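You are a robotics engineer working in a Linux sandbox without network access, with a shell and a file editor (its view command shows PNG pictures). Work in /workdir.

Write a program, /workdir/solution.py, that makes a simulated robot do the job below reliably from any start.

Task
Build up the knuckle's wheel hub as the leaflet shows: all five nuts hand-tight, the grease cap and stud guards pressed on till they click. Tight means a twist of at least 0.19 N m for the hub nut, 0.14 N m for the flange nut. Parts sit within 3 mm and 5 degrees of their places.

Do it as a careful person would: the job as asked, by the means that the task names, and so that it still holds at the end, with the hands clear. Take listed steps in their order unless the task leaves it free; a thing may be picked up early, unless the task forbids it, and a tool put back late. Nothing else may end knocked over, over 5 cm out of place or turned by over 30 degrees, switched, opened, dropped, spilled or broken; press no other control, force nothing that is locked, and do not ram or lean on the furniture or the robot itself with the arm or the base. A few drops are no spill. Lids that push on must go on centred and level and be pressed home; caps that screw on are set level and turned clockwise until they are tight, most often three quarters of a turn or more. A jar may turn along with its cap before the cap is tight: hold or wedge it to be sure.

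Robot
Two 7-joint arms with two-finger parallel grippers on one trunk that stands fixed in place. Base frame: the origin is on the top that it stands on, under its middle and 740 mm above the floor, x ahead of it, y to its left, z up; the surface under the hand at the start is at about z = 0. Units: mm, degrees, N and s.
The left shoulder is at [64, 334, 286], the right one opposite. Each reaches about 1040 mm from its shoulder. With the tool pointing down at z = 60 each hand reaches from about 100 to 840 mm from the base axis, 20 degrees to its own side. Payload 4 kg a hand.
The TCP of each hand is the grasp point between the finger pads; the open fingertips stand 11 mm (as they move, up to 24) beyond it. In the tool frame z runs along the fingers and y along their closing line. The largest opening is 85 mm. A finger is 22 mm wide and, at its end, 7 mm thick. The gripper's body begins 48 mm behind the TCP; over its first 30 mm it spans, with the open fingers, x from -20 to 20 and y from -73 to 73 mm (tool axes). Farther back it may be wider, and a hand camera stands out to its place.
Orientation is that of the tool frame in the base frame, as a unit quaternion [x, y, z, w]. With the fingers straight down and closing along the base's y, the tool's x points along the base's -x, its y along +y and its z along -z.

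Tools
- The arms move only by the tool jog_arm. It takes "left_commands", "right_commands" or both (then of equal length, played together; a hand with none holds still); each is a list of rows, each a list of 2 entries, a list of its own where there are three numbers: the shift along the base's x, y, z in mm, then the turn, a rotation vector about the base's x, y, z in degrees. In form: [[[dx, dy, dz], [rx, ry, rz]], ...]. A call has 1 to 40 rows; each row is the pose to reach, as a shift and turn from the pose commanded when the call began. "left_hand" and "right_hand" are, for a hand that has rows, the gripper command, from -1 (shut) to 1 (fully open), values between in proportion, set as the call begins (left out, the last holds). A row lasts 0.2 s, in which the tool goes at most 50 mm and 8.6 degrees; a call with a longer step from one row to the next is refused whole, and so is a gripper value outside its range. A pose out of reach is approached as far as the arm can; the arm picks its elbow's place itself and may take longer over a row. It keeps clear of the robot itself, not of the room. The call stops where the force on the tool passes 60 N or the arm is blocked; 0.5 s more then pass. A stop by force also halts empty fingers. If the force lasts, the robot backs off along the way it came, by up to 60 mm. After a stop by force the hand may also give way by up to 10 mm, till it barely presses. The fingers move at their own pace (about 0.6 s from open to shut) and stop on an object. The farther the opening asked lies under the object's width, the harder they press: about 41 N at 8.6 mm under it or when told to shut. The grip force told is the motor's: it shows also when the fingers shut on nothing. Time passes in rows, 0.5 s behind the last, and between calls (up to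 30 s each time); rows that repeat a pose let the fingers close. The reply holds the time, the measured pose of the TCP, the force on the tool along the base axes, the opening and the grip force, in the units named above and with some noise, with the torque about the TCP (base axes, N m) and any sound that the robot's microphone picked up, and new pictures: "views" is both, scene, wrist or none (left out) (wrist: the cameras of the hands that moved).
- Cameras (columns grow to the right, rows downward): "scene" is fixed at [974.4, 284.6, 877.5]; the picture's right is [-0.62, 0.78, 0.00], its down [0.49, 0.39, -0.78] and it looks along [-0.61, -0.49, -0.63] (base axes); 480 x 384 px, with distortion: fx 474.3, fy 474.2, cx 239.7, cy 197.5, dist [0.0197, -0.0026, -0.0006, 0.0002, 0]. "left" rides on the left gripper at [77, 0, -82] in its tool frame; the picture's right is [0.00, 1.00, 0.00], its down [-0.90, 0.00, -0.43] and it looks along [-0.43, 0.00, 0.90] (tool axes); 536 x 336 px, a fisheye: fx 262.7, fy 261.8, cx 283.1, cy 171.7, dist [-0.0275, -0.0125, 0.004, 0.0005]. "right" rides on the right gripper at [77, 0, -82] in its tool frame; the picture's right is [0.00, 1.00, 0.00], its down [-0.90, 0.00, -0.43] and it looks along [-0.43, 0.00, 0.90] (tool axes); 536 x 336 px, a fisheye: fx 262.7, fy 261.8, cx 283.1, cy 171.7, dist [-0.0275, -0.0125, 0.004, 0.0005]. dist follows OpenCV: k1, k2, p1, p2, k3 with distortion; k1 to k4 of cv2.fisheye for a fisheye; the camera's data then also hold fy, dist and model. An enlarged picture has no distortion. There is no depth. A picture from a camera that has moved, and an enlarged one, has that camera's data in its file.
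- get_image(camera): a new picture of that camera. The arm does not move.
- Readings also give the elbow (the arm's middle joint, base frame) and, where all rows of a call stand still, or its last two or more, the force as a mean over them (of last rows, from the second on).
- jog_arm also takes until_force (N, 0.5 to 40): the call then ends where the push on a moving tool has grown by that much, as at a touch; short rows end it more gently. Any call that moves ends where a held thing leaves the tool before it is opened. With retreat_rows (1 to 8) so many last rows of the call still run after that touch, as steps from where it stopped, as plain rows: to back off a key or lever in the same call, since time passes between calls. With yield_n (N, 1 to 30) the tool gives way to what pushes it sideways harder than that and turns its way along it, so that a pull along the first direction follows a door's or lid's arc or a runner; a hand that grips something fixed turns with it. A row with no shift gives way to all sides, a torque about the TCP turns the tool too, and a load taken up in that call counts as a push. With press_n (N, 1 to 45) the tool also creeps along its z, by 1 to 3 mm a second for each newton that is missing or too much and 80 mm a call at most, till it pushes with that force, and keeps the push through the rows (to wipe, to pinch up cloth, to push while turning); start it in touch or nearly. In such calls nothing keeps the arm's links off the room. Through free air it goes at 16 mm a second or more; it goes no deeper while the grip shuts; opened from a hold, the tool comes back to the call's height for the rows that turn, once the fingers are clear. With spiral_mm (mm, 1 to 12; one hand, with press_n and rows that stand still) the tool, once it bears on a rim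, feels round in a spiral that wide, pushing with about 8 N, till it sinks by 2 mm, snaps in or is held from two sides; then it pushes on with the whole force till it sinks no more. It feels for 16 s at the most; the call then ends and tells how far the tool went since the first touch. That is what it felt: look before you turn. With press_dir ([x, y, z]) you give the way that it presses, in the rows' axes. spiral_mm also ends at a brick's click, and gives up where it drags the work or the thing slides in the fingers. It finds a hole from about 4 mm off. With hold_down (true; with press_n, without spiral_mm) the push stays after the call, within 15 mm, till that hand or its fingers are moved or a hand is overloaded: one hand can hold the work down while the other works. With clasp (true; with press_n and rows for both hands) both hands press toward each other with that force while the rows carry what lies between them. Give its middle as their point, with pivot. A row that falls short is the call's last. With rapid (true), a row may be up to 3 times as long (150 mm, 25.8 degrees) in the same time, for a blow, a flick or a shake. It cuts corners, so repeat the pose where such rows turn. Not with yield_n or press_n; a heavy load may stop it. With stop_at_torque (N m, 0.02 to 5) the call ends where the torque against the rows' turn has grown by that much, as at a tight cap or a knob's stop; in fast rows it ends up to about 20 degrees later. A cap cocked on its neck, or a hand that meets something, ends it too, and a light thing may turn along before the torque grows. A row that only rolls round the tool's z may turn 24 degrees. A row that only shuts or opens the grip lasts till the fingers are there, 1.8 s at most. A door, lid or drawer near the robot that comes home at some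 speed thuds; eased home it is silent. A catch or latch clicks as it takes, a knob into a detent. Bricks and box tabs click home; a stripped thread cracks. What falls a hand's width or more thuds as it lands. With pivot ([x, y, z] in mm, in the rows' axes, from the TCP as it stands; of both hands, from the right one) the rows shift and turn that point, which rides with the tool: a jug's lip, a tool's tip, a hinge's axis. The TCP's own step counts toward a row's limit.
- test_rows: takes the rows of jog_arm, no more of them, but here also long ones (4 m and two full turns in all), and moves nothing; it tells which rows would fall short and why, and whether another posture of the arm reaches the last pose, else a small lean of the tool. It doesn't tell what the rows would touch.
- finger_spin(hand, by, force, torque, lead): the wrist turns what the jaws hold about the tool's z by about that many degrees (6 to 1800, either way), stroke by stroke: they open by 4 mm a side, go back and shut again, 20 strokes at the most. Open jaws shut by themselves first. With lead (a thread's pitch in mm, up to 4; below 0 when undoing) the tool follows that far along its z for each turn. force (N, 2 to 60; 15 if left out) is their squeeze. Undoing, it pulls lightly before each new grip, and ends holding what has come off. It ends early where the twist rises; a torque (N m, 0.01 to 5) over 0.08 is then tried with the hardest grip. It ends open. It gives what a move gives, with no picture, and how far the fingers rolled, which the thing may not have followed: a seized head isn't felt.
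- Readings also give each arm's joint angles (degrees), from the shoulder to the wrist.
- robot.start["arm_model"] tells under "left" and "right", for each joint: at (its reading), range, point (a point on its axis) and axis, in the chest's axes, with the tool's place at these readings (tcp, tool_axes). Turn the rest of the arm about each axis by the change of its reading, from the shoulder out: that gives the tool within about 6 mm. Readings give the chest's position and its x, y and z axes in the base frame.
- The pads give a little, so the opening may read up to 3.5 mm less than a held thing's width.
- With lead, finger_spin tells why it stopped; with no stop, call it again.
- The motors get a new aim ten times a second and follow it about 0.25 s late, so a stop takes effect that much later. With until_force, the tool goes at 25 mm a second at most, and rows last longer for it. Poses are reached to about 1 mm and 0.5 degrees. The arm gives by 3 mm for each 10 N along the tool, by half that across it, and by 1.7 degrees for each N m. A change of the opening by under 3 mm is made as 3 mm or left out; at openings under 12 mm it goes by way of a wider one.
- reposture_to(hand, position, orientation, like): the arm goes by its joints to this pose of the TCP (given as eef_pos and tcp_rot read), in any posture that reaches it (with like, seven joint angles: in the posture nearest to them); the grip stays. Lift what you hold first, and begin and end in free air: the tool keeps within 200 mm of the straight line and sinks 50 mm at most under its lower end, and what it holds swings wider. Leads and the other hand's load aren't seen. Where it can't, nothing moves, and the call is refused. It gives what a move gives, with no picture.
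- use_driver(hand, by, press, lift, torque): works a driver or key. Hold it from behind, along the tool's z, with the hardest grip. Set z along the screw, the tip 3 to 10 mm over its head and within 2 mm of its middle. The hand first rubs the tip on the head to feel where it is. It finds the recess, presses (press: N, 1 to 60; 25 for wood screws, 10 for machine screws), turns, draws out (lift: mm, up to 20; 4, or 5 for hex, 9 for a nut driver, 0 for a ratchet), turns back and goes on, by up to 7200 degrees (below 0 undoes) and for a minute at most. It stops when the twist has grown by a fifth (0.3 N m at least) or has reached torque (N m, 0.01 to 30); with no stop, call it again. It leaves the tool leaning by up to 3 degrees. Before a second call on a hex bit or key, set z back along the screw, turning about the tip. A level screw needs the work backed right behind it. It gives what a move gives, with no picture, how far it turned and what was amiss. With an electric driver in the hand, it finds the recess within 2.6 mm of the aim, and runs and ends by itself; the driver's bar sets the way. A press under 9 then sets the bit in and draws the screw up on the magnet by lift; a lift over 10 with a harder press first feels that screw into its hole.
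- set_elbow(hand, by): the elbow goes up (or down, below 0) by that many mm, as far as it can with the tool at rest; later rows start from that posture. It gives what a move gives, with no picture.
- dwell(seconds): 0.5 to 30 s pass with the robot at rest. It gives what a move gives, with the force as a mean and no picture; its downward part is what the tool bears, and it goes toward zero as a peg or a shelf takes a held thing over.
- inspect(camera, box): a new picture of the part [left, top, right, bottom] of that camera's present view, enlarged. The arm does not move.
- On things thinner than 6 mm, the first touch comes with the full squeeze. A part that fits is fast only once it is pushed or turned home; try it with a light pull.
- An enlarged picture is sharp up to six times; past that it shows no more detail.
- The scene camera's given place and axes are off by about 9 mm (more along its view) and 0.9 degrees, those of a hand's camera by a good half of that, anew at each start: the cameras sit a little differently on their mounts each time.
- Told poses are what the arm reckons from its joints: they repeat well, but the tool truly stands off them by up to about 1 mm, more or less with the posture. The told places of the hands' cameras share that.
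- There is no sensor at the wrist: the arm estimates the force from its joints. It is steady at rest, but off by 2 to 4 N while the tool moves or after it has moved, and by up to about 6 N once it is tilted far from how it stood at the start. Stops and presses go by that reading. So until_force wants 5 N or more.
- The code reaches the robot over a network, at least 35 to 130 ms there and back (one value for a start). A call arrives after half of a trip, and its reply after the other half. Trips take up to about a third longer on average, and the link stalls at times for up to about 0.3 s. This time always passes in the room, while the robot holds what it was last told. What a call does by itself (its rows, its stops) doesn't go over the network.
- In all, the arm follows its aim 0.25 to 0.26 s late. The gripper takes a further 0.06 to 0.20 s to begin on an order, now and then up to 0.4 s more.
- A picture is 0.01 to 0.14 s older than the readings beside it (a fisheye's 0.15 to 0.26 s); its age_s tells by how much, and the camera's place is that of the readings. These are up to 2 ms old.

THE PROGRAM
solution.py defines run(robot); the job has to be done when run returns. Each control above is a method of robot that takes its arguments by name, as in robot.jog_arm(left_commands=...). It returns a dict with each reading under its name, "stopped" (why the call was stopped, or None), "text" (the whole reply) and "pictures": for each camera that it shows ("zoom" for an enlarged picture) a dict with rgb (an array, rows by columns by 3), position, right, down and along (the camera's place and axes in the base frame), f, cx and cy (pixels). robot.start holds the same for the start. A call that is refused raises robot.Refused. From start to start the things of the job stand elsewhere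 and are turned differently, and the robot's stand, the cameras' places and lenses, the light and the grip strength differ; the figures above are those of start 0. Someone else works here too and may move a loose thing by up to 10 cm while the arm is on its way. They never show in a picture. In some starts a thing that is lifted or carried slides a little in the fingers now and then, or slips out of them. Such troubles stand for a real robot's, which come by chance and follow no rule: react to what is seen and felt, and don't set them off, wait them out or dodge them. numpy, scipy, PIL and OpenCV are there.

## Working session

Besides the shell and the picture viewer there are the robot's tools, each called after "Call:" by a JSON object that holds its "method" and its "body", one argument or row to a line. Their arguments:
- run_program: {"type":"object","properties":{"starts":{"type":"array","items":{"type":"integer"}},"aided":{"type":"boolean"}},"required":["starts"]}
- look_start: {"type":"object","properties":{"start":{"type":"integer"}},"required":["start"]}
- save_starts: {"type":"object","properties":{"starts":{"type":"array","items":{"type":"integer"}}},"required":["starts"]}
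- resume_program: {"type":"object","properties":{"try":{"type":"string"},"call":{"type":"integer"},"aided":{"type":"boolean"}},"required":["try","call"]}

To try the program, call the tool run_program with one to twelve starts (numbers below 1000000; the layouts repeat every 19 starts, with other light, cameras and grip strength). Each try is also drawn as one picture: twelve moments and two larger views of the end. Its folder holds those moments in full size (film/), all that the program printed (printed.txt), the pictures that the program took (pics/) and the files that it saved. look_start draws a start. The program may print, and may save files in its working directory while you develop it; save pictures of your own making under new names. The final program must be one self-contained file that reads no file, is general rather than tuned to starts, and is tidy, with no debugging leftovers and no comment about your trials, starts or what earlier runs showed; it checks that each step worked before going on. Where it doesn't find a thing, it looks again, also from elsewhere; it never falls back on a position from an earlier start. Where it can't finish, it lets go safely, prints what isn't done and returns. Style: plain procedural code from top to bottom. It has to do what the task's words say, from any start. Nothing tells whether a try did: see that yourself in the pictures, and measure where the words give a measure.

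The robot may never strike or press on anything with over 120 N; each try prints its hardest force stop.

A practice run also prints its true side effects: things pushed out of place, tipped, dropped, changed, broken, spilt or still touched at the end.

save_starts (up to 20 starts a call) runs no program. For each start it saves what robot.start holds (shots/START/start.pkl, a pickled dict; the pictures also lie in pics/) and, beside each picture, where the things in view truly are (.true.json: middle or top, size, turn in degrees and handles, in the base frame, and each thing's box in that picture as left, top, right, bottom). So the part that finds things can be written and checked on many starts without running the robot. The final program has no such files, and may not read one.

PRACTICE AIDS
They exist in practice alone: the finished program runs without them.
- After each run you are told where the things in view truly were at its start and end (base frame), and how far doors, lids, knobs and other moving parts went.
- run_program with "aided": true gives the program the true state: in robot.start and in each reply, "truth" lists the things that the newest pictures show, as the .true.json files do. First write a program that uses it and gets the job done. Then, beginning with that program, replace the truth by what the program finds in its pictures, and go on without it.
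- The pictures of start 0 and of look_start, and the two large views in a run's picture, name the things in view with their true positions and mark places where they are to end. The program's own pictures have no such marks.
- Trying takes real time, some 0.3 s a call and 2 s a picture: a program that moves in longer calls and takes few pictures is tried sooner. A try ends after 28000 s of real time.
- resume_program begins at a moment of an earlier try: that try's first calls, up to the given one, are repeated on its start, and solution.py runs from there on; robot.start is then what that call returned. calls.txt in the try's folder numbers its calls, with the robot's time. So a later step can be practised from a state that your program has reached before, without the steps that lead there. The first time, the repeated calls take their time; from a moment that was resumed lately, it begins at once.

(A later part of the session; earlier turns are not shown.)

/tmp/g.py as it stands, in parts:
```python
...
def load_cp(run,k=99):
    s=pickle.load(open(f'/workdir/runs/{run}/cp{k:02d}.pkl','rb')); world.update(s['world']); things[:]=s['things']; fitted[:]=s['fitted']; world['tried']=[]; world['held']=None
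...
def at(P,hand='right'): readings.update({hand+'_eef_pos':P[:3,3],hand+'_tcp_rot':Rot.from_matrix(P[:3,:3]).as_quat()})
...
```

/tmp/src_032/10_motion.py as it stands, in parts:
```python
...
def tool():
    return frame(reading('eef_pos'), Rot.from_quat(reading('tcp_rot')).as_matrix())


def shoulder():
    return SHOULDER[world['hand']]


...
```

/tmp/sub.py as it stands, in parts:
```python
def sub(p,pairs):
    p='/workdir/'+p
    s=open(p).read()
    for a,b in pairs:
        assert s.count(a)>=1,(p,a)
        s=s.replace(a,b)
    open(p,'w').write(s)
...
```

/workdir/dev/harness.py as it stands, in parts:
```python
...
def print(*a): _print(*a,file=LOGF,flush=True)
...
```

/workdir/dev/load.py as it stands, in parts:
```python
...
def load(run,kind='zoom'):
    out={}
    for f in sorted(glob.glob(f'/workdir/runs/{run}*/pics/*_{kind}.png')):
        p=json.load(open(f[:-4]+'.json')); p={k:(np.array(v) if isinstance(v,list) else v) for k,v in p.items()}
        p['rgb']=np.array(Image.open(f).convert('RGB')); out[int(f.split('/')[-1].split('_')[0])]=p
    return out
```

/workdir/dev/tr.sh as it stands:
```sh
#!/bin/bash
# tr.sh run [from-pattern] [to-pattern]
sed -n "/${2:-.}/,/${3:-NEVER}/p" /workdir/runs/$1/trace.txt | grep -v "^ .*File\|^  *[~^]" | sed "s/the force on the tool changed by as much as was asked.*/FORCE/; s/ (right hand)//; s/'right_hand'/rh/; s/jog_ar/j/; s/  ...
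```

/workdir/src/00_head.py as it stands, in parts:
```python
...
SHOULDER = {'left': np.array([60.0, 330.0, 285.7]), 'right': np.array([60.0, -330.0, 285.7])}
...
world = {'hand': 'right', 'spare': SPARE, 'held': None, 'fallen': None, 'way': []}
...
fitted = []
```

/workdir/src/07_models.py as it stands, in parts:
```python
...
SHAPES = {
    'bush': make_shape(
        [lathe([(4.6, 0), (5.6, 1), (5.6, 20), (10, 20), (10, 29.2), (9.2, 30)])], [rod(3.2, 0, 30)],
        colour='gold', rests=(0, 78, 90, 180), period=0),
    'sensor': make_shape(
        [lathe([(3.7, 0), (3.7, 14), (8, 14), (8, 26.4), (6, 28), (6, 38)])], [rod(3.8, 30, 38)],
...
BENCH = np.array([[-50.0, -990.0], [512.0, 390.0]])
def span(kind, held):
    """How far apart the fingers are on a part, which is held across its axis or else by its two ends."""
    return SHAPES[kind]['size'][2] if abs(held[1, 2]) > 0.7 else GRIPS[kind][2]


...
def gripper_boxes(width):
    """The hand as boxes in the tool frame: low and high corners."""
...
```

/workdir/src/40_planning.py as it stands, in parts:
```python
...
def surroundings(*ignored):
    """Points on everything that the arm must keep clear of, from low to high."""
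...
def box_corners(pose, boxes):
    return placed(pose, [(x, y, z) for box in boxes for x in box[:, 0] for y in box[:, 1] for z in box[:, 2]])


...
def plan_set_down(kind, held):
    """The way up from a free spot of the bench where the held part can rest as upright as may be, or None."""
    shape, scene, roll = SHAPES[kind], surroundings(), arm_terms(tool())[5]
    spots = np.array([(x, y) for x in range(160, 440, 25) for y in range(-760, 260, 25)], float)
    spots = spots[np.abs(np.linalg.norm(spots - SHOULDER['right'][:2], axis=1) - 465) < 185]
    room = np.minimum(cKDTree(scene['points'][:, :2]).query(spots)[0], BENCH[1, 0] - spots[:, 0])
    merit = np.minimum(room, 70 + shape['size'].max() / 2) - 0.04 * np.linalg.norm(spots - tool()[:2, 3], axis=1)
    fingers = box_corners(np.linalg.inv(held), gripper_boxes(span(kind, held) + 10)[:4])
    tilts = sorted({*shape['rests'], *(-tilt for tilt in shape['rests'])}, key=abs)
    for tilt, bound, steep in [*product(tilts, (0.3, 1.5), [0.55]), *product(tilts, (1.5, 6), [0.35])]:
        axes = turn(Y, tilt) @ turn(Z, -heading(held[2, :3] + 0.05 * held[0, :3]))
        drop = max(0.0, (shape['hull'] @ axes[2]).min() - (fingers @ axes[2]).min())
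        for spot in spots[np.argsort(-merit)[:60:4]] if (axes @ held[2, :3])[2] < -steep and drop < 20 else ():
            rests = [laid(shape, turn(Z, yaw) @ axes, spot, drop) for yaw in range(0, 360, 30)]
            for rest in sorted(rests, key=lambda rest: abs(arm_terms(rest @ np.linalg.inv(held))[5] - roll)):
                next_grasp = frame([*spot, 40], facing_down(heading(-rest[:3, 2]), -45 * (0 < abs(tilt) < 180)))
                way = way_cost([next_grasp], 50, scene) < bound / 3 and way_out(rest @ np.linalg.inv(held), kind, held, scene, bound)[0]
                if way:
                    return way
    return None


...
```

```bash
cd /workdir; cat src/35_finding.py
```

```text
# ---------------------------------------------------------------- finding the loose things

LARGE = ('shield', 'bearing', 'hub')
SEARCHES = [('grey', LARGE), ('grey', ('cap', 'flange nut') + FIXTURES), ('bright', ('washer',)),
            ('gold', ('bush', 'hub nut', 'guard')), ('red', ('seal',)), ('blue', ('sensor',))]


def bench_under(view, pixels):
    """Where the rays through the pixels meet the bench."""
    camera = view['pose']
    rays = np.concatenate([(pixels - view['centre']) / view['f'], np.ones_like(pixels[..., :1])], -1) @ camera[:3, :3].T
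    return camera[:2, 3] + rays[..., :2] * camera[2, 3] / np.maximum(-rays[..., 2:], 0.3)


def pixels_of(view):
    rows, columns = view['rgb'].shape[:2]
    return np.stack(np.meshgrid(np.arange(columns), np.arange(rows)), -1).astype(float)


def hues(view):
    """Redness, yellowness and brightness of each pixel."""
    return view['tone'] @ np.array([[1, 0, 1 / 3], [-1, 1, 1 / 3], [0, -1, 1 / 3]], np.float32)


def blocked(view):
    """The pixels in which the bench is out of sight for good."""
    spots = bench_under(view, pixels_of(view))
    beyond = ((spots < BENCH[0]) | (spots > BENCH[1])).any(2)
    bodies = [(KNUCKLE, world['knuckle']), (SPINDLE, world['knuckle']), (TRUNK, np.eye(4))]
    bodies += [(SHAPES[part['kind']], part['pose']) for part in fitted]
    return np.any([beyond, view['fingers']] + [shape_mask(view, *body) for body in bodies], 0)


def learn_wood(view):
    """Takes the bench's colour as the measure for all other colours."""
    world['wood'] = np.median(hues(view)[~blocked(view) & ~shape_mask(view, PLATE, world['knuckle'])], 0)


def colours(view):
    if 'colours' not in view:
        red, yellow, bright = (hues(view) - world['wood']).transpose(2, 0, 1)
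        grey = (yellow < -0.09) & (yellow > -0.45) & (red > -0.3)
        view['colours'] = {'grey': grey, 'bright': grey & (bright > -0.22),
                           'gold': (yellow > 0.13) & (red < 0.35), 'yellow': yellow > 0.4,
                           'red': (red > 0.2) & (yellow < 0.2), 'blue': yellow < -0.42, 'glare': bright > 0.18}
    return view['colours']


def turn_step(shape):
    """A turn small enough for matching the outline of a thing."""
    return np.clip(700 / shape['size'].max(), 6, 20)


def resting_axes(shape, tilt):
    """The ways in which a thing can lie at a tilt."""
    period = shape['period'] if tilt % 180 == 0 else 360
    count = max(1, round(period / turn_step(shape)))
    return [turn(Z, yaw) @ turn(Y, tilt) for yaw in np.linspace(0, period, count, False)]


def laid(shape, axes, spot, level):
    """The pose of a thing that rests at that level with its middle over the spot."""
    return frame([*(spot - (axes @ shape['middle'])[:2]), level - (shape['hull'] @ axes[2]).min()], axes)


def end_for_end(shape, pose):
    return pose @ frame(shape['size'][2] * Z, FLIP)


def stencil(shape, pose, eye, cell):
    """The thing's outline as the eye sees it on the bench, weighted against a band round it, and its corner."""
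    points = placed(pose, np.vstack([shape['painted'], shape['skin'][shape['skin'][:, 2] >= shape.get('bare', 0)]]))
    flat = eye[:2] + (points[:, :2] - eye[:2]) * eye[2] / (eye[2] - points[:, 2:])
    corner = flat.min(0) - 2 * cell
    cells = np.round((flat - corner) / cell).astype(int)
    inner = np.zeros(cells.max(0) + 3, np.uint8)
    inner[cells[:, 0], cells[:, 1]] = 1
    inner = cv2.morphologyEx(inner, cv2.MORPH_CLOSE, np.ones((3, 3)))
    band = cv2.dilate(inner, np.ones((5, 5))) - inner
    return (inner / inner.sum() - band / band.sum()).astype(np.float32), corner


def likeness(view, shape, axes, spot, level, signs, cell, half):
    """The pose within half of the spot whose outline best matches the signed colour mask, and how well (up to 1)."""
    eye = view['pose'][:3, 3]
    pose = laid(shape, axes, spot, level)
    weights, corner = stencil(shape, pose, eye, cell)
    count = int(half / cell)
    low = corner - count * cell
    to_view = np.array([[view['f'], 0, view['centre'][0]], [0, view['f'], view['centre'][1]], [0, 0, 1]]) @ view['pose'][:3, :3].T
    patch = cv2.warpPerspective(signs, to_view @ np.c_[cell * Y, cell * X, [*low, 0] - eye],
                                (weights.shape[1] + 2 * count, weights.shape[0] + 2 * count), flags=cv2.WARP_INVERSE_MAP | 1)
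    scores = cv2.matchTemplate(patch, weights, cv2.TM_CCORR)
    best = np.array(np.unravel_index(scores.argmax(), scores.shape))
    shrink = 1 - placed(pose, shape['middle'])[2] / eye[2]
    return shifted(pose, [*((best - count) * cell * shrink), 0]), float(scores.max())


def level_at(spot):
    """The height on which a thing with its middle over the spot rests."""
    for thing in things:
        level, radius = SHELVES.get(thing['kind'], (0, 0))
        if np.linalg.norm(thing['pose'][:2, 3] - spot) < radius:
            return level
    return 10.0 * solid_at(PLATE, placed(np.linalg.inv(world['knuckle']), [[*spot, 5]]))[0]


def level_under(thing):
    return level_at(placed(thing['pose'], SHAPES[thing['kind']]['middle'])[:2])


def outline_match(view, shape, pose, hidden):
    """How well the thing's colour fills its outline and ends there, up to 1."""
    scale = view['f'] / np.linalg.norm(placed(pose, shape['middle']) - view['pose'][:3, 3])
    lumps = [placed(pose, lump) for lump in shape['lumps'] if lump[:, 2].max() > shape.get('bare', 0)]
    band = outline_mask(view, lumps, int(1 + 2.5 * scale)) & ~outline_mask(view, lumps, 1) & ~hidden
    colour = colours(view)[shape['colour']]
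    unknown = hidden | colours(view)['glare'] & ~colour
    filled = lookup(np.where(unknown, np.nan, colour), project(view, placed(pose, shape['painted'])), np.nan)
    return np.nansum(filled) / (np.isfinite(filled).sum() + 1) - (colour & band).sum() / (band.sum() + 1)


def share_in_sight(view, shape, pose, hidden):
    return 1 - lookup(hidden, project(view, placed(pose, shape['filling'][::5])), True).mean()


def snapped(view, shape, pose, hidden):
    """The pose nearby, shifted and turned a little, at which the edges of a large thing agree best."""
    side = np.cross(Z, pose[:3, 2])
    tilts = (-10, -5, 0, 5, 10) if np.linalg.norm(side) > 0.2 else (0,)
    spins = [yaw * Z + 0.8 * tilt * side + roll * pose[:3, 2] for yaw in (-8, -4, 0, 4, 8) for tilt in tilts for roll in tilts]
    return sweep(view, shape, pose, grid([0, 0], 10, 1.25), hidden, spins)[0][0]


def rummage(view, shape, ground, half, hidden):
    """The likeliest poses of a fallen part within half of a point that it rests on, by its edges, however it leans."""
    pixel, step = min(2.5, shape['size'].max() / 25), turn_step(shape)
    small, mask = reduced(view, hidden, max(1, pixel * view['f'] / np.linalg.norm(ground - view['pose'][:3, 3])))
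    guesses = []
    for axes in [axes for tilt in shape['rests'] for axes in resting_axes(shape, tilt)]:
        guesses += zip(*sweep(small, shape, laid(shape, axes, ground[:2], ground[2]), disc(half, 1.4 * pixel), mask, disc(33, step), 4))
    spins, fits = list(product((-0.4 * step, 0, 0.4 * step), repeat=3)), []
    for pose, _ in sorted(guesses, key=lambda guess: -guess[1])[:30]:
        pose = sweep(view, shape, pose, disc(2 * pixel, pixel / 3), hidden, spins, 1)[0][0]
        for reach in (2 * pixel, pixel):
            pose, agreement = fit(view, shape, pose, [2, 2, 6, 5, 5, 5], hidden, reach)
        fits.append((agreement * min(1, share_in_sight(view, shape, pose, hidden) / 0.7), pose))
    return [pose for _, pose in sorted(fits, key=lambda result: -result[0])[:8]]


def examine(view, kind, pose, hidden):
    """Fits a resting thing to the view. Its score is about 1.6 where it is right and under 1.25 where it is wrong."""
    shape = SHAPES[kind]
    tilt = angle_between(pose[:3, 2], Z)
    play = [4, 4, 4, 8, 8, 10] if 5 < tilt < 175 else [4, 4, 0.2 if kind in FIXTURES else 2, 0.3, 0.3, 10]
    pose, agreement = fit(view, shape, pose, play, hidden, 3.0)
    shown = share_in_sight(view, shape, pose, hidden)
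    distance = np.linalg.norm(placed(pose, shape['middle']) - view['pose'][:3, 3])
    outline = outline_match(view, shape, pose, hidden)
    return dict(kind=kind, pose=pose, score=agreement + outline - 0.08 * (tilt > 5), outline=outline,
                shown=shown, sharpness=shown ** 3 / distance)


def guesses_for(view, kind, blob, hidden):
    """The likeliest poses of a thing of that kind in a blob of its colour, one or two for each way to rest."""
    shape, eye = SHAPES[kind], view['pose'][:3, 3]
    spots = bench_under(view, np.argwhere(blob)[:, ::-1].astype(float))
    extent = np.ptp(spots, axis=0).max()
    if extent < 0.6 * shape['size'][:2].max():
        return []
    spot = eye[:2] + ((spots.min(0) + spots.max(0)) / 2 - eye[:2]) * (1 - shape['size'][2] / 2 / eye[2])
    cell = max(1.5, shape['size'].max() / 40)
    signs = np.where(hidden, 0, (blob & colours(view)[shape['colour']]) - 0.5).astype(np.float32)
    signs = cv2.GaussianBlur(signs, (0, 0), 0.3 * cell * view['f'] / eye[2])
    guesses = []
    for tilt in shape['rests']:
        rough = [likeness(view, shape, axes, spot, 0.0, signs, cell, extent / 2) for axes in resting_axes(shape, tilt)]
        for pose, _ in sorted(rough, key=lambda guess: -guess[1])[:3]:
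            middle = placed(pose, shape['middle'])[:2]
            guesses.append(likeness(view, shape, pose[:3, :3], middle, level_at(middle) * (kind in GRIPS), signs, cell, 10))
    best = max(score for _, score in guesses)
    poses = [pose for pose, score in guesses if score > max(0.38, best - 0.15)]
    poses += [end_for_end(shape, pose) for pose in poses if kind == 'guard']
    if kind in LARGE + FIXTURES:
        poses = [snapped(view, shape, pose, hidden) for pose in poses]
    if kind in LARGE and kind == world['fallen'] and best > 0.2:
        poses += rummage(view, shape, np.r_[spot, 0], 35, hidden)[:3]
    return poses


def blobs_of(view, colour, hidden):
    mask = cv2.morphologyEx((colours(view)[colour] & ~hidden).astype(np.uint8), cv2.MORPH_OPEN, np.ones((4, 4)))
    count, labels, sizes, _ = cv2.connectedComponentsWithStats(cv2.dilate(mask, np.ones((3, 3))))
    least = 130 * (view['f'] / view['pose'][2, 3]) ** 2
    return [labels == k for k in range(1, count) if sizes[k, cv2.CC_STAT_AREA] > least]


def explain(view, blob, kinds, hidden, rivals=()):
    """The thing that accounts for most of a blob, or None."""
    found = [examine(view, kind, pose, hidden) for kind in kinds for pose in guesses_for(view, kind, blob, hidden)]
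    return max([thing for thing in [*found, *rivals] if thing['score'] > 1.3 and thing['shown'] > 0.6], default=None,
               key=lambda thing: (thing['score'] - 1.2) * thing['shown']
               * np.sqrt(shape_mask(view, SHAPES[thing['kind']], thing['pose']).sum()))


def forget(thing):
    things[:] = [other for other in things if other is not thing]


def top_of(thing):
    return placed(thing['pose'], SHAPES[thing['kind']]['hull'])[:, 2].max()


def overlap(thing, other):
    """The share of a thing that lies inside another one."""
    points = placed(np.linalg.inv(other['pose']) @ thing['pose'], SHAPES[thing['kind']]['filling'][::5])
    return solid_at(SHAPES[other['kind']], points).mean()


def covered(view, kinds):
    """What is out of sight or already accounted for, when things of these kinds are sought."""
    hidden = view['blocked'].copy()
    for thing in things:
        if thing['kind'] in LARGE + kinds or not (kinds == LARGE or thing['kind'] in FIXTURES + ('washer',)):
            hidden |= shape_mask(view, SHAPES[thing['kind']], thing['pose'])
    return hidden


def check_known(view):
    """Drops the things that are no longer where they were, and looks anew at those that now show more sharply."""
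    hidden = view['blocked']
    for thing in sorted(things, key=top_of, reverse=True):
        shape = SHAPES[thing['kind']]
        if share_in_sight(view, shape, thing['pose'], hidden) > 0.75:
            starts = [thing['pose']] + sweep(view, shape, thing['pose'], grid([0, 0], 5, 0.5), hidden, keep=1)[0]
            again = max((examine(view, thing['kind'], pose, hidden) for pose in starts), key=lambda seen: seen['score'])
            sharper = again['sharpness'] > 1.1 * thing['sharpness']
            if again['score'] < (0.8 if thing['kind'] in FIXTURES else 1.1) and (sharper or again['outline'] < 0.25):
                forget(thing)
                continue
            if sharper or again['score'] > thing['score'] + 0.15:
                kinds = next(kinds for _, kinds in SEARCHES if thing['kind'] in kinds)
                blob = shape_mask(view, shape, again['pose'], 8) & ~hidden
                thing.update(explain(view, blob, kinds, hidden, [again]) or {})
        mouths = [placed(thing['pose'], lumps_of(hole)[0][24:]) for hole in shape['holes'] if thing['kind'] in FIXTURES]
        hidden = hidden | shape_mask(view, SHAPES[thing['kind']], thing['pose']) & ~outline_mask(view, mouths, 0)


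def take_stock(view):
    """Brings the list of things up to date with a view."""
    view['blocked'] = blocked(view)
    check_known(view)
    for colour, kinds in SEARCHES:
        blobs = blobs_of(view, colour, covered(view, kinds))
        while blobs:
            blob = blobs.pop()
            thing = explain(view, blob, kinds, covered(view, kinds))
            if thing and all(overlap(thing, other) < 0.25 or other['score'] < thing['score'] for other in things):
                things[:] = [other for other in things if overlap(other, thing) < 0.25] + [thing]
                blobs += blobs_of(view, colour, covered(view, kinds) | ~blob)
```

```bash
cd /workdir; dev/tr.sh 033_start150 "step 7 " | grep -v "^[0-9]* \(j\|repost\|look\)" | head -70; for r in 143 144; do echo == $r; dev/tr.sh 033_start$r "step 3 " | grep -v "^[0-9]* \(j\|repost\|look\)" | uniq | head -30; done; dev/tr.sh 033_start149 "^510 " "^525 "
```

```text
=== step 7 call 651 wall 3804 hub
 PICK hub [145.1 48.9 0.5] yaw 19.2 axis [0. -0.1] tilt 0 slant 0 askew 0
 INHAND hub shift [-0.1 0. -0.1] turn [0.1 -0. -0.1] rel [-167.7 299.1 29.9] yaw 18.8 axis [-0.2 -0.] q 0.64
 DROP hub top 20 24 [294.5 -211.3 366.8]
Going on after trouble with the hub: the held thing left the tool
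 TRUTH wheel hub [220.0, 212.0, 34.0] -127.0 59 [-24.0, 93.0]
 ONSEAT hub None q 0.25
 TRUTH wheel hub [220.0, 212.0, 34.0] -127.0 59 [-24.0, 93.0]
 TRUTH wheel hub [220.0, 212.0, 34.0] -127.0 59 [-24.0, 93.0]
 TRUTH wheel hub [220.0, 212.0, 34.0] -127.0 59 [-24.0, 93.0]
 TRUTH wheel hub [220.0, 212.0, 34.0] -127.0 59 [-24.0, 93.0]
 TRUTH wheel hub [220.0, 212.0, 34.0] -127.0 59 [-24.0, 93.0]
 TRUTH wheel hub [220.0, 212.0, 34.0] -127.0 59 [-24.0, 93.0]
 GONE cap [285.9 261.6 -0.6]
 NEW cap [294. 286.8 -0.2] tilt 0 s 1.54
 TRUTH wheel hub [220.0, 212.0, 34.0] -127.0 59 [-24.0, 93.0]
 TRUTH wheel hub [220.0, 212.0, 34.0] -127.0 59 [-24.0, 93.0]
 NEW hub [239.5 237.8 16.4] tilt 59 s 1.50
 TRUTH wheel hub [220.0, 212.0, 34.0] -127.0 59 [-24.0, 93.0]
 TRUTH wheel hub [220.0, 212.0, 34.0] -127.0 59 [-24.0, 93.0]
 TRUTH wheel hub [220.0, 212.0, 34.0] -127.0 59 [-24.0, 93.0]
 ONSEAT hub None q 0.25
 PICK hub [239.5 237.8 16.4] yaw -127.5 axis [-29.7 -39.] tilt 59 slant 34 askew 90
 TRUTH wheel hub [220.0, 212.0, 34.0] -127.0 59 [-24.0, 93.0]
 TRUTH wheel hub [215.0, 208.0, 58.0] -115.0 61 [-4.0, 120.0]
 INHAND hub shift [0.7 0.1 -2.2] turn [-0. 6. -0.1] rel [-74.7 487.9 44.3] yaw -126.3 axis [-32.5 -40.3] q 0.62
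 TRUTH wheel hub [367.0, 179.0, 34.0] 162.0 59 [-24.0, 93.0]
 ONSEAT hub None q 0.25
 TRUTH wheel hub [367.0, 179.0, 34.0] 162.0 59 [-24.0, 93.0]
 TRUTH wheel hub [367.0, 179.0, 34.0] 162.0 59 [-24.0, 93.0]
 NEW flange nut [317. 169.1 10.6] tilt 93 s 1.36
 TRUTH wheel hub [367.0, 179.0, 34.0] 162.0 59 [-24.0, 93.0]
 ONSEAT hub None q 0.25
 PICK hub [412.8 174.4 18.5] yaw 175.8 axis [-41.4 23.7] tilt 56 slant 29 askew 85
 TRUTH wheel hub [367.0, 179.0, 34.0] 162.0 59 [-24.0, 93.0]
 GONE hub [412.8 174.4 18.5]
 GONE flange nut [317. 169.1 10.6]
Going on after trouble with the hub: the hub is no longer where it was
 TRUTH wheel hub [367.0, 179.0, 34.0] 162.0 59 [-24.0, 93.0]
 ONSEAT hub None q 0.24
 TRUTH wheel hub [367.0, 179.0, 34.0] 162.0 59 [-24.0, 93.0]
 NEW hub [398.6 169.3 14.7] tilt 58 s 1.44
 TRUTH wheel hub [367.0, 179.0, 34.0] 162.0 59 [-24.0, 93.0]
 TRUTH wheel hub [367.0, 179.0, 34.0] 162.0 59 [-24.0, 93.0]
 TRUTH wheel hub [367.0, 179.0, 34.0] 162.0 59 [-24.0, 93.0]
 ONSEAT hub None q 0.25
 PICK hub [398.6 169.3 14.7] yaw 161.8 axis [-46.3 15.5] tilt 58 slant 27 askew 85
 TRUTH wheel hub [367.0, 179.0, 34.0] 162.0 59 [-24.0, 93.0]
 TRUTH wheel hub [366.0, 180.0, 62.0] 161.0 61 [3.0, 120.0]
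 INHAND hub shift [-2.1 0.1 -1.4] turn [-0. 4.1 0.] rel [81.5 420. 46.1] yaw 160.5 axis [-48.1 16.3] q 0.60
 TRUTH wheel hub [385.0, 189.0, 34.0] 150.0 59 [-25.0, 93.0]
 ONSEAT hub None q 0.24
 TRUTH wheel hub [385.0, 189.0, 34.0] 150.0 59 [-25.0, 93.0]
 TRUTH wheel hub [385.0, 189.0, 34.0] 150.0 59 [-25.0, 93.0]
 TRUTH wheel hub [385.0, 189.0, 34.0] 150.0 59 [-25.0, 93.0]
 ONSEAT hub None q 0.25
 PICK hub [412.6 173.3 16.6] yaw 149.6 axis [-41.4 23.8] tilt 57 slant 28 askew 85
 TRUTH wheel hub [385.0, 189.0, 34.0] 150.0 59 [-25.0, 93.0]
 TRUTH wheel hub [384.0, 189.0, 63.0] 149.0 59 [4.0, 121.0]
 INHAND hub shift [-0.1 0.1 -0.4] turn [-0. 4.1 0.1] rel [96.6 423.1 45.7] yaw 149.1 axis [-43.1 25.1] q 0.56
 TRUTH wheel hub [386.0, 189.0, 34.0] 150.0 59 [-25.0, 93.0]
 ONSEAT hub None q 0.25
 TRUTH wheel hub [386.0, 189.0, 34.0] 150.0 59 [-25.0, 93.0]
 TRUTH wheel hub [386.0, 189.0, 34.0] 150.0 59 [-25.0, 93.0]
 TRUTH wheel hub [386.0, 189.0, 34.0] 150.0 59 [-25.0, 93.0]
 ONSEAT hub None q 0.25
 PICK hub [413.4 173.3 16.4] yaw 149.5 axis [-41.6 24.1] tilt 57 slant 28 askew 85
 TRUTH wheel hub [386.0, 189.0, 34.0] 150.0 59 [-25.0, 93.0]
 TRUTH wheel hub [385.0, 189.0, 63.0] 151.0 61 [4.0, 121.0]
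 INHAND hub shift [0.2 0.1 -0.9] turn [0.1 -1.5 -0.] rel [99.5 423. 46.7] yaw 151.3 axis [-43.3 25.1] q 0.62
== 143
=== step 3 call 273 wall 1140 bearing
 PICK bearing [421.2 -581.9 0.5] yaw 145.4 axis [-0. -0.] tilt 0 slant 0 askew 0
 INHAND bearing shift [-0. -0.1 0.] turn [0.1 0.4 0.] rel [106.6 -281.8 31.] yaw 146.4 axis [-0. -0.1] q 0.60
 DROP bearing top 23 28 [339.7 -367.3 360.9]
Going on after trouble with the bearing: the held thing left the tool
 ONSEAT bearing None q 0.23
 GONE bush [321.4 -73.3 0.4]
 NEW bush [302.6 -48.6 0.1] tilt 0 s 1.80
 GONE bush [302.6 -48.6 0.1]
 NEW bush [327.2 -55.2 0.4] tilt 0 s 1.75
 GONE bush [327.2 -55.2 0.4]
 NEW bearing [4.3 -556.1 46.1] tilt 178 s 1.68
 ONSEAT bearing None q 0.24
Going on after trouble with the bearing: there is no way to grasp the bearing
 ONSEAT bearing None q 0.23
 NEW bush [326.1 -55.6 0.3] tilt 0 s 1.74
 GONE bush [326.1 -55.6 0.3]
 NEW bush [304. -48.3 0.1] tilt 0 s 1.76
 GONE bush [304. -48.3 0.1]
 NEW bush [325.8 -65. -0.] tilt 0 s 1.81
 GONE bush [325.8 -65. -0.]
 NEW bush [310.8 -65.2 -0.] tilt 0 s 1.78
 NEW bearing [4.3 -556.9 45.2] tilt 178 s 1.67
 ONSEAT bearing None q 0.25
SKIPPED bearing there is no way to grasp the bearing
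Traceback (most recent call last):
LookupError: there is no way to grasp the bearing

== 144
=== step 3 call 309 wall 1231 bearing
 PICK bearing [375. -562.9 -0.9] yaw 7.8 axis [-0. -0.] tilt 0 slant 0 askew 0
 INHAND bearing shift [0.2 -0. -0.1] turn [0. 0.9 0.3] rel [60.9 -265.3 29.6] yaw 8.0 axis [-1. 0.5] q 0.58
 DROP bearing top 21 25 [324. -342.2 363.6]
Going on after trouble with the bearing: the held thing left the tool
 ONSEAT bearing None q 0.21
 NEW bearing [182.3 -552.2 42.] tilt 178 s 1.58
 ONSEAT bearing None q 0.24
Going on after trouble with the bearing: there is no way to grasp the bearing
 ONSEAT bearing None q 0.22
 NEW bearing [182.6 -552.3 42.3] tilt 178 s 1.59
 ONSEAT bearing None q 0.22
SKIPPED bearing there is no way to grasp the bearing
Traceback (most recent call last):
LookupError: there is no way to grasp the bearing

During handling of the above exception, another exception occurred:

Traceback (most recent call last):
<run_path>.Skip: there is no way to grasp the bearing

]==0: raise Skip(str(e))
<run_path>.Skip: there is no way to grasp the bearing
510 j 2 t1528 [374. -302.9 430.9] F [-2.8 -1.5 0.5] op 46.0 0 q3 6 
511 repost 0 t1533 [356.2 -111.7 430.] F [-1.1 -1.5 0.1] op 46.0 0 q3 -2 
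512 j 16 {rh: -0.01} t1537 [356.2 -111.7 116.4] F [0.1 -2.3 1.] op 42.0 0 q3 -2 
513 look
514 j 5 t1541 [356.8 -111.7 43.9] F [-2.9 0.3 -0.4] op 42.0 0 q3 -2 
515 j 3 {'until_force': 14} t1542 [356.5 -111.5 25.1] F [-2.3 0.3 1.9] op 42.0 0 q3 -2 
516 j 4 {'press_n': 8, 'press_dir': [0, 0, -1]} t1544 [356.8 -111.4 24.9] F [-3.1 -0.5 8.4] op 42.4 1 q3 -2 
517 j 1 {rh: -1.0} t1545 [355. -112.7 27.3] F [0.2 -1.2 -0.8] op 0.0 21 q3 -2 stopped in row 1: the force on the tool passed its limit at 60 N (the readings are from after the stop)
518 j 1 {rh: -0.01} t1546 [354.9 -112.7 27.4] F [-0.4 0.5 -0.6] op 42.4 0 q3 -2 
Going on after trouble with the washer: the washer is not in the fingers
519 j 22 t1551 [357.3 -112.2 429.8] F [-0.8 0.4 -1.] op 42.4 0 q3 -7 
520 repost 0 t1556 [373.5 -302.8 429.9] F [-1.1 1.8 -0.1] op 42.4 0 q3 11 
521 j 3 t1558 [318.5 -302.3 395.] F [-0.5 0. 0.6] op 42.4 0 q3 10 
522 look
 ONSEAT washer None q 0.47
523 j 2 t1559 [374.3 -302.2 430.8] F [-2.3 -0.1 -1.2] op 42.4 0 q3 10 
524 repost 0 t1562 [314.1 -10.8 429.8] F [-1.3 -0.3 -1.1] op 42.4 0 q3 -3 
525 j 4 t1563 [299.9 -90.8 359.6] F [0. 1.8 0.6] op 42.4 0 q3 -3 
```

```bash
cd /workdir; export OMP_NUM_THREADS=1 OPENBLAS_NUM_THREADS=1; cat > /tmp/a141.py <<'E'
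exec(open('/tmp/g.py').read())
load_cp('033_start141',2)
print([ (t['kind'],t['pose'][:3,3].round()) for t in things])
s=pickle.load(open('/workdir/runs/033_start141/cp02.pkl','rb'))
print(s.keys(), s['world'].get('held'), s['world']['hand'])
E
python3 /tmp/a141.py; sed -n 1,200p dev/build.py
```

```text
[('bearing', array([ 428., -412.,   -0.])), ('flange nut', array([ 459., -140.,   -0.])), ('flange nut', array([ 464., -206.,   -0.])), ('guard', array([374., -96.,  -0.])), ('guard', array([ 420., -212.,   -0.])), ('shield', array([ 169., -503.,    1.])), ('seal', array([ 447., -556.,   -0.])), ('guard', array([  53., -102.,   -0.])), ('flange nut', array([391.,  42.,  -0.])), ('rack', array([324.,  17.,  -0.])), ('hub holder', array([215., -16.,   0.])), ('washer rest', array([215., 134.,   0.])), ('washer', array([214., 134.,  12.])), ('hub', array([263., -30.,   2.])), ('cap', array([379., 252.,  -0.])), ('hub nut', array([ 96., 235.,  -0.])), ('flange nut', array([469., 135.,  -0.])), ('guard', array([449.,   9.,  -0.])), ('bush', array([345.,  65.,   4.]))]
dict_keys(['world', 'things', 'fitted', 'step', 'n']) ('sensor', array([[  0.  ,   1.  ,   0.  ,  -9.38],
       [ -0.  ,   0.  ,   1.  , -19.  ],
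       [  1.  ,  -0.  ,  -0.  ,  18.88],
       [  0.  ,   0.  ,   0.  ,   1.  ]])) left
import sys,glob,base64,zlib,argparse
ap=argparse.ArgumentParser(); ap.add_argument('--cp'); ap.add_argument('--last',default='len(STEPS)'); ap.add_argument('--skip',default=''); ap.add_argument('--final',action='store_true'); ap.add_argument('--extra')
a=ap.parse_args()
s=''.join(open(f).read() for f in sorted(glob.glob('/workdir/src/*.py')))
if a.final: s=''.join(l for l in s.splitlines(True) if "world['agreement']" not in l)
if not a.final:
    s+=open('/workdir/dev/harness.py').read()
    s+=f"RESUME={base64.b64encode(zlib.compress(open(a.cp,'rb').read())).decode() if a.cp else None!r}\nLAST={a.last}\nSKIP=[{a.skip}]\n"
    if a.extra: s+=open(a.extra).read()
open('/workdir/solution.py','w').write(s); compile(s,'s','exec'); print(len(s.split('\n')),'lines')
```

```bash
cd /workdir; export OMP_NUM_THREADS=1 OPENBLAS_NUM_THREADS=1; cat > /tmp/a141.py <<'E'
exec(open('/tmp/g.py').read())
s=pickle.load(open('/workdir/runs/033_start141/cp02.pkl','rb'))
load_cp('033_start141',2); world['held']=s['world']['held']; kind,held=world['held']; fitted.pop()
at(world['way'][3],'left')
shape, scene = SHAPES[kind], surroundings()
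spots = np.array([(x, y) for x in range(160, 440, 25) for y in range(-760, 260, 25)], float)
spots = spots[np.abs(np.linalg.norm(spots - SHOULDER['right'][:2], axis=1) - 465) < 185]
room = np.minimum(cKDTree(scene['points'][:, :2]).query(spots)[0], BENCH[1, 0] - spots[:, 0])
merit = np.minimum(room, 70 + shape['size'].max() / 2) - 0.04 * np.linalg.norm(spots - tool()[:2, 3], axis=1)
for k in np.argsort(-merit)[:60:4]: print(spots[k],room[k].round(),merit[k].round())
t0=time.time(); w=plan_set_down(kind,held); print(w is None, time.time()-t0)
E
python3 /tmp/a141.py; dev/tr.sh 033_start142 "step 7 " "SLIP\|left the tool" | head -50
```

```text
[ 335. -610.] 96.0 71.0
[ 360. -635.] 89.0 70.0
[260. 240.] 87.0 69.0
[ 335. -585.] 86.0 69.0
[ 185. -710.] 108.0 68.0
[ 260. -710.] 127.0 68.0
[ 310. -710.] 151.0 68.0
[ 160. -735.] 133.0 67.0
[ 360. -710.] 148.0 67.0
[ 310. -735.] 172.0 67.0
[ 160. -760.] 158.0 66.0
[ 260. -760.] 173.0 66.0
[ 335. -760.] 177.0 65.0
[210. 240.] 82.0 65.0
[ 160. -685.] 83.0 63.0
True 1.210397481918335
=== step 7 call 683 wall 4526 hub
684 j 3 t2108 [362.2 -302.4 430.6] F [-1.5 1. 0.2] op 71.5 0 q3 -7 
685 repost 0 t2113 [167.5 -88.8 430.2] F [-0.4 -0.3 -1.3] op 71.5 0 q3 -5 
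686 j 5 t2115 [140.4 -123.5 337.1] F [-2.5 0.1 1.6] op 71.5 0 q3 -12 
687 look
 TRUTH wheel hub [226.0, -140.0, 36.0] 22.0 53 [-29.0, 101.0]
688 j 4 t2116 [167.6 -87.7 430.3] F [-1.3 -0.1 0.5] op 71.5 0 q3 -3 
689 j 5 t2118 [316.7 28. 429.6] F [-1.5 0.7 -1.8] op 71.5 0 q3 6 
690 j 5 t2120 [316.5 -52.7 337.6] F [-1.3 0. 0.8] op 71.5 0 q3 6 
691 look
 TRUTH wheel hub [226.0, -140.0, 36.0] 22.0 53 [-29.0, 101.0]
692 j 4 t2127 [315.8 29. 430.] F [-1. 0.6 0.7] op 71.5 0 q3 4 
 PICK hub [211.6 -113.6 13.8] yaw -77.9 axis [21.9 -40.4] tilt 53 slant 33 askew 85
693 j 3 t2133 [233.6 59. 430.] F [0.3 0.2 1.1] op 71.5 0 q3 -3 
694 j 18 {rh: 0.69} t2137 [213.1 -80.4 110.7] F [-0.5 1.2 1.3] op 71.5 0 q3 0 
695 look
 TRUTH wheel hub [226.0, -140.0, 36.0] 22.0 53 [-29.0, 101.0]
696 j 4 t2139 [217.3 -110.2 59.7] F [-2.1 -0.4 0.5] op 71.5 0 q3 1 
697 j 6 {'until_force': 14} t2142 [219.1 -125.5 32.9] F [-1.3 0.3 0.4] op 71.5 0 q3 3 
698 j 1 {rh: -1.0} t2143 [219.2 -125.3 32.9] F [-1.9 0.1 0.1] op 35.6 37 q3 3 
699 j 3 t2144 [219.1 -125.4 34.3] F [-0.8 -0.7 -6.8] op 35.6 37 q3 3 
700 look
 TRUTH wheel hub [226.0, -140.0, 37.0] 22.0 53 [-28.0, 102.0]
 INHAND hub shift [0.1 0.4 1.] turn [0. -1.2 0.5] rel [-102.8 186.2 14.3] yaw -77.4 axis [21.2 -39.8] q 0.46
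Going on after trouble with the hub: there is no room to set the hub down
701 j 18 t2172 [221. -79.7 207.9] F [-2.5 -0.8 -6.9] op 35.6 37 q3 6 
702 j 7 t2174 [228.7 -115.5 237.1] F [-0.6 -0.5 -7.3] op 35.6 36 q3 12 
703 j 7 t2176 [234.9 -150.1 270.] F [-0.6 -0.6 -4.5] op 35.6 37 q3 18 
704 j 7 t2178 [242.5 -186.7 301.6] F [0.1 0.5 -6.7] op 35.6 37 q3 15 
705 j 8 t2181 [250.7 -228. 339.7] F [0.3 1. -6.9] op 35.6 37 q3 9 
706 set_el 0 {'by': 200} t2181 [250.9 -227.9 339.7] F [-0.1 0.8 -7.1] op 35.6 37 q3 8 
707 j 33 t2189 [320.9 -567.9 37.5] F [-0.9 2.2 -5.] op 35.6 36 q3 133 
708 j 2 {'until_force': 8} t2190 [320.1 -569.2 32.7] F [-2.2 1.5 -2.5] op 35.6 37 q3 134 
709 j 1 {rh: 0.65} t2191 [320.7 -569.6 32.1] F [-0.7 1.8 0.] op 70.5 0 q3 134 
710 set_el 0 {'by': 200} t2195 [321. -569.4 32.1] F [-1.7 0.4 -0.9] op 70.5 0 q3 175 
711 j 25 t2200 [172.5 -653.7 430.5] F [-1.1 0.1 0.4] op 70.5 0 q3 141 
 PICK hub [306.9 -576.6 13.9] yaw 30.3 axis [41.7 23.9] tilt 57 slant 47 askew 10
712 repost 0 t2208 [524.5 -404.4 430.9] F [-1.5 -0.1 1.1] op 70.5 0 q3 1 
713 j 20 {rh: 0.69} t2213 [396.9 -522.9 108.8] F [-0.2 -2.9 0.5] op 73.3 0 q3 9 
714 look
 TRUTH wheel hub [335.0, -562.0, 34.0] 120.0 59 [-24.0, 92.0]
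715 j 4 t2232 [367.5 -541.5 68.1] F [-0.3 -3.5 -1.1] op 73.3 0 q3 10 
716 j 6 {'until_force': 14} t2235 [350. -552.5 46.8] F [-0.3 -3.2 0.3] op 73.3 0 q3 10 
717 j 1 {rh: -1.0} t2236 [350.4 -552.5 47.] F [-0.3 -2.6 0.6] op 64.0 36 q3 10 
718 j 3 t2238 [348.4 -553.5 47.5] F [-0.5 -2. -5.5] op 64.0 36 q3 10 
719 look
 TRUTH wheel hub [333.0, -562.0, 34.0] 120.0 58 [-24.0, 93.0]
 INHAND hub shift [1. -0. 0.6] turn [-0. 0.6 -0.1] rel [-9.1 -277.9 14.3] yaw 30.7 axis [41.9 24.3] q 0.61
720 j 18 t2242 [413.9 -505.1 148.3] F [0. -3.5 1.3] op 0.0 27 q3 7 stopped in row 13: the held thing left the tool
```

```bash
cd /workdir; export OMP_NUM_THREADS=1 OPENBLAS_NUM_THREADS=1; cp -r src /tmp/src_033; cat /tmp/sub.py; python3 - <<'E'
exec(open('/tmp/sub.py').read())
p='/workdir/src/40_planning.py'; s=open(p).read()
a="""    spots = spots[np.abs(np.linalg.norm(spots - SHOULDER['right'][:2], axis=1) - 465) < 185]
"""
b="""    spots = spots[(np.abs(cdist(spots, [SHOULDER['right'][:2], shoulder()[:2]]) - 465) < 185).all(1)]
"""
assert a in s; s=s.replace(a,b)
a="""    fingers = box_corners(np.linalg.inv(held), gripper_boxes(span(kind, held) + 10)[:4])
"""
b="""    merit -= sum(8 * (np.linalg.norm(spots - grasp[:2, 3], axis=1) < 80) for grasp in world['tried'][:-1])
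"""+a
assert a in s; s=s.replace(a,b)
open(p,'w').write(s)
E
cat > /tmp/a141.py <<'E'
exec(open('/tmp/g.py').read())
s=pickle.load(open('/workdir/runs/033_start141/cp02.pkl','rb'))
load_cp('033_start141',2); world['held']=s['world']['held']; kind,held=world['held']; fitted.pop()
at(world['way'][3],'left')
t0=time.time(); w=plan_set_down(kind,held); print(w is None, time.time()-t0, w and w[0].round(2))
E
python3 /tmp/a141.py; cat dev/harness.py
```

```text
def sub(p,pairs):
    p='/workdir/'+p
    s=open(p).read()
    for a,b in pairs:
        assert s.count(a)>=1,(p,a)
        s=s.replace(a,b)
    open(p,'w').write(s)
def between(p,a,b,new):
    p='/workdir/'+p
    s=open(p).read(); i=s.index(a); j=s.index(b,i) if b else len(s)
    open(p,'w').write(s[:i]+new+s[j:])
False 0.1370861530303955 [[  0.86  -0.5   -0.04 393.93]
 [ -0.5   -0.87   0.02 134.85]
 [ -0.05   0.    -1.    26.38]
 [  0.     0.     0.     1.  ]]


# ================= dev harness
import pickle,base64,time,traceback,zlib
np.set_printoptions(precision=1,suppress=True,linewidth=200)
LOGF=open('trace.txt','w'); N=[0]; T0=time.time()
_print=print
def print(*a): _print(*a,file=LOGF,flush=True)
def say(*a): _print(*a); print(*a)
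_act=act
CAP=4800
class Late(Exception): pass
def act(control,**a):
    if time.time()-T0>CAP: raise Late('wall time is up')
    try: r=_act(control,**a)
    except Exception as e:
        print('REFUSED',control,e); N[0]+=1; raise
    N[0]+=1
    if control not in('inspect','get_image'):
        h=a.get('hand') or ('left' if 'left_commands' in a else 'right')
        extra={k:(np.round(v,2).tolist() if not isinstance(v,str) else v) for k,v in a.items() if not k.endswith('commands') and k not in('hand','like','position','orientation')}
        txt=' | '.join(l for l in r['text'].split('\n') if not l.startswith(('left','right','chest','clock','stops so far','truth')) and l)
        txt=txt.replace('; the commanded pose is now the measured one','')
        print(N[0],control[:6],('L' if h=='left' else '')+str(len(a.get(h+'_commands',[]))),extra or '','t%.0f'%r['clock'],np.array(r[h+'_eef_pos']),'F',np.array(r[h+'_force']),'op',r[h+'_opening'],round(r[h+'_gripper_force']),'q3',round(r[h+'_joint angles'][2]),txt[:260])
    return r
VIEWS=[]
_look=look
def look(points=None,box=None):
    v=_look(points,box); v['n']=N[0]
    cv2.imwrite(f'v{N[0]:04d}.png',v['rgb'][...,::-1]); VIEWS.append(dict(n=N[0],f=v['f'],centre=v['centre'],tool=v['tool'],opening=v['opening'],mount=world['mount'].copy(),fits=[]))
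    print(N[0],'look')
    for t in readings.get('truth',[]):
        if t['name'].endswith(world.get('kind','#')) and (t['centre'][2]>100 or t['tilt']>5) and not any(np.linalg.norm(placed(f['pose'],SHAPES[f['kind']]['middle'])-t['centre'])<4 for f in fitted): print('   TRUTH',t['name'],t['centre'],t['yaw'],t['tilt'],t['foot_top_z'])
    return v
def pp(P): return f"{P[:3,3]} yaw {heading(P[:3,0]):.1f} axis {np.degrees(P[:2,2])}"
_in_hand=in_hand
def in_hand(kind,held):
    world['agreement']=-1
    try: h=_in_hand(kind,held)
    except RuntimeError: print('   INHAND failed q',world['agreement']); raise
    pass; VIEWS[-1]['fits'].append((kind,tool()@held,tool()@h))
    d=np.linalg.inv(world['knuckle'])@tool()@h
    print('   INHAND',kind,'shift',h[:3,3]-held[:3,3],'turn',Rot.from_matrix(h[:3,:3]@held[:3,:3].T).as_rotvec(degrees=True),'rel',pp(d),'q %.2f'%world['agreement'])
    return h
_on_seat=on_seat
def on_seat(kind,seat):
    p=_on_seat(kind,seat)
    if p is not None: VIEWS[-1]['fits'].append((kind,seat,p))
    print('   ONSEAT',kind,None if p is None else (pp(np.linalg.inv(world['knuckle'])@p),np.array(standing(seat,p))),'q %.2f'%world['agreement'])
    return p
_pick=pick
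def pick(thing,seat,way):
    h=np.linalg.inv(way[0])@thing['pose']
    print('   PICK',thing['kind'],pp(thing['pose']),'tilt %.0f slant %.0f askew %.0f'%(angle_between(thing['pose'][:3,2],Z),angle_between(way[0][:3,2],-Z),angle_between(h[:3,2],-Z)))
    return _pick(thing,seat,way)
_take=take_stock
def take_stock(v):
    before={id(t):(t['kind'],t['pose']) for t in things}; keep=list(things); _take(v)
    for t in keep:
        if not any(t is o for o in things): print('   GONE',t['kind'],t['pose'][:3,3])
    for t in things:
        if id(t) not in before or before[id(t)][0]!=t['kind'] or angle_between(before[id(t)][1][:3,2],t['pose'][:3,2])>20: print('   NEW',t['kind'],t['pose'][:3,3],'tilt %.0f s %.2f'%(angle_between(t['pose'][:3,2],Z),t['score']))
    VIEWS[-1]['fits']+=[(t['kind'],t['pose'],t['pose']) for t in things]
def checkpoint(step):
    state=dict(world={k:v for k,v in world.items() if k!='robot'},things=things,fitted=fitted,step=step,n=N[0])
    pickle.dump(state,open(f'cp{step:02d}.pkl','wb')); pickle.dump(VIEWS,open('views.pkl','wb'))
    print(f'=== step {step} call {N[0]} wall {time.time()-T0:.0f}',STEPS[step][0] if step<len(STEPS) else '')
def run(robot):
    world.update(robot=robot,held=None,way=[]); readings.update(robot.start); first=0
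    try:
        if RESUME:
            s=pickle.loads(zlib.decompress(base64.b64decode(RESUME))); world.update(s['world']); things[:]=s['things']; fitted[:]=s['fitted']; first=s['step']; N[0]=s['n']
        if RESUME: fitted.extend(dict(kind=k,pose=world['knuckle']@q) for k,q in STEPS[len(fitted):first])
        else: prepare(robot)
        for step in range(first,LAST):
            checkpoint(step); kind,seat=STEPS[step]; world['kind']=kind
            if step not in SKIP: install(kind,seat_of(kind,seat))
            else: fitted.append(dict(kind=kind,pose=world['knuckle']@seat))
        checkpoint(LAST); say('finished at',readings['clock'],'wall',round(time.time()-T0))
    except Exception:
        print(traceback.format_exc()); say(traceback.format_exc()[-150:]); say('failed in step',world.get('kind'),readings['clock'])
    pickle.dump(VIEWS,open('views.pkl','wb')); checkpoint(99); globals()['CAP']=1e9; let_go()
```

```bash
cd /workdir; python3 dev/build.py
```

```text
1923 lines
```

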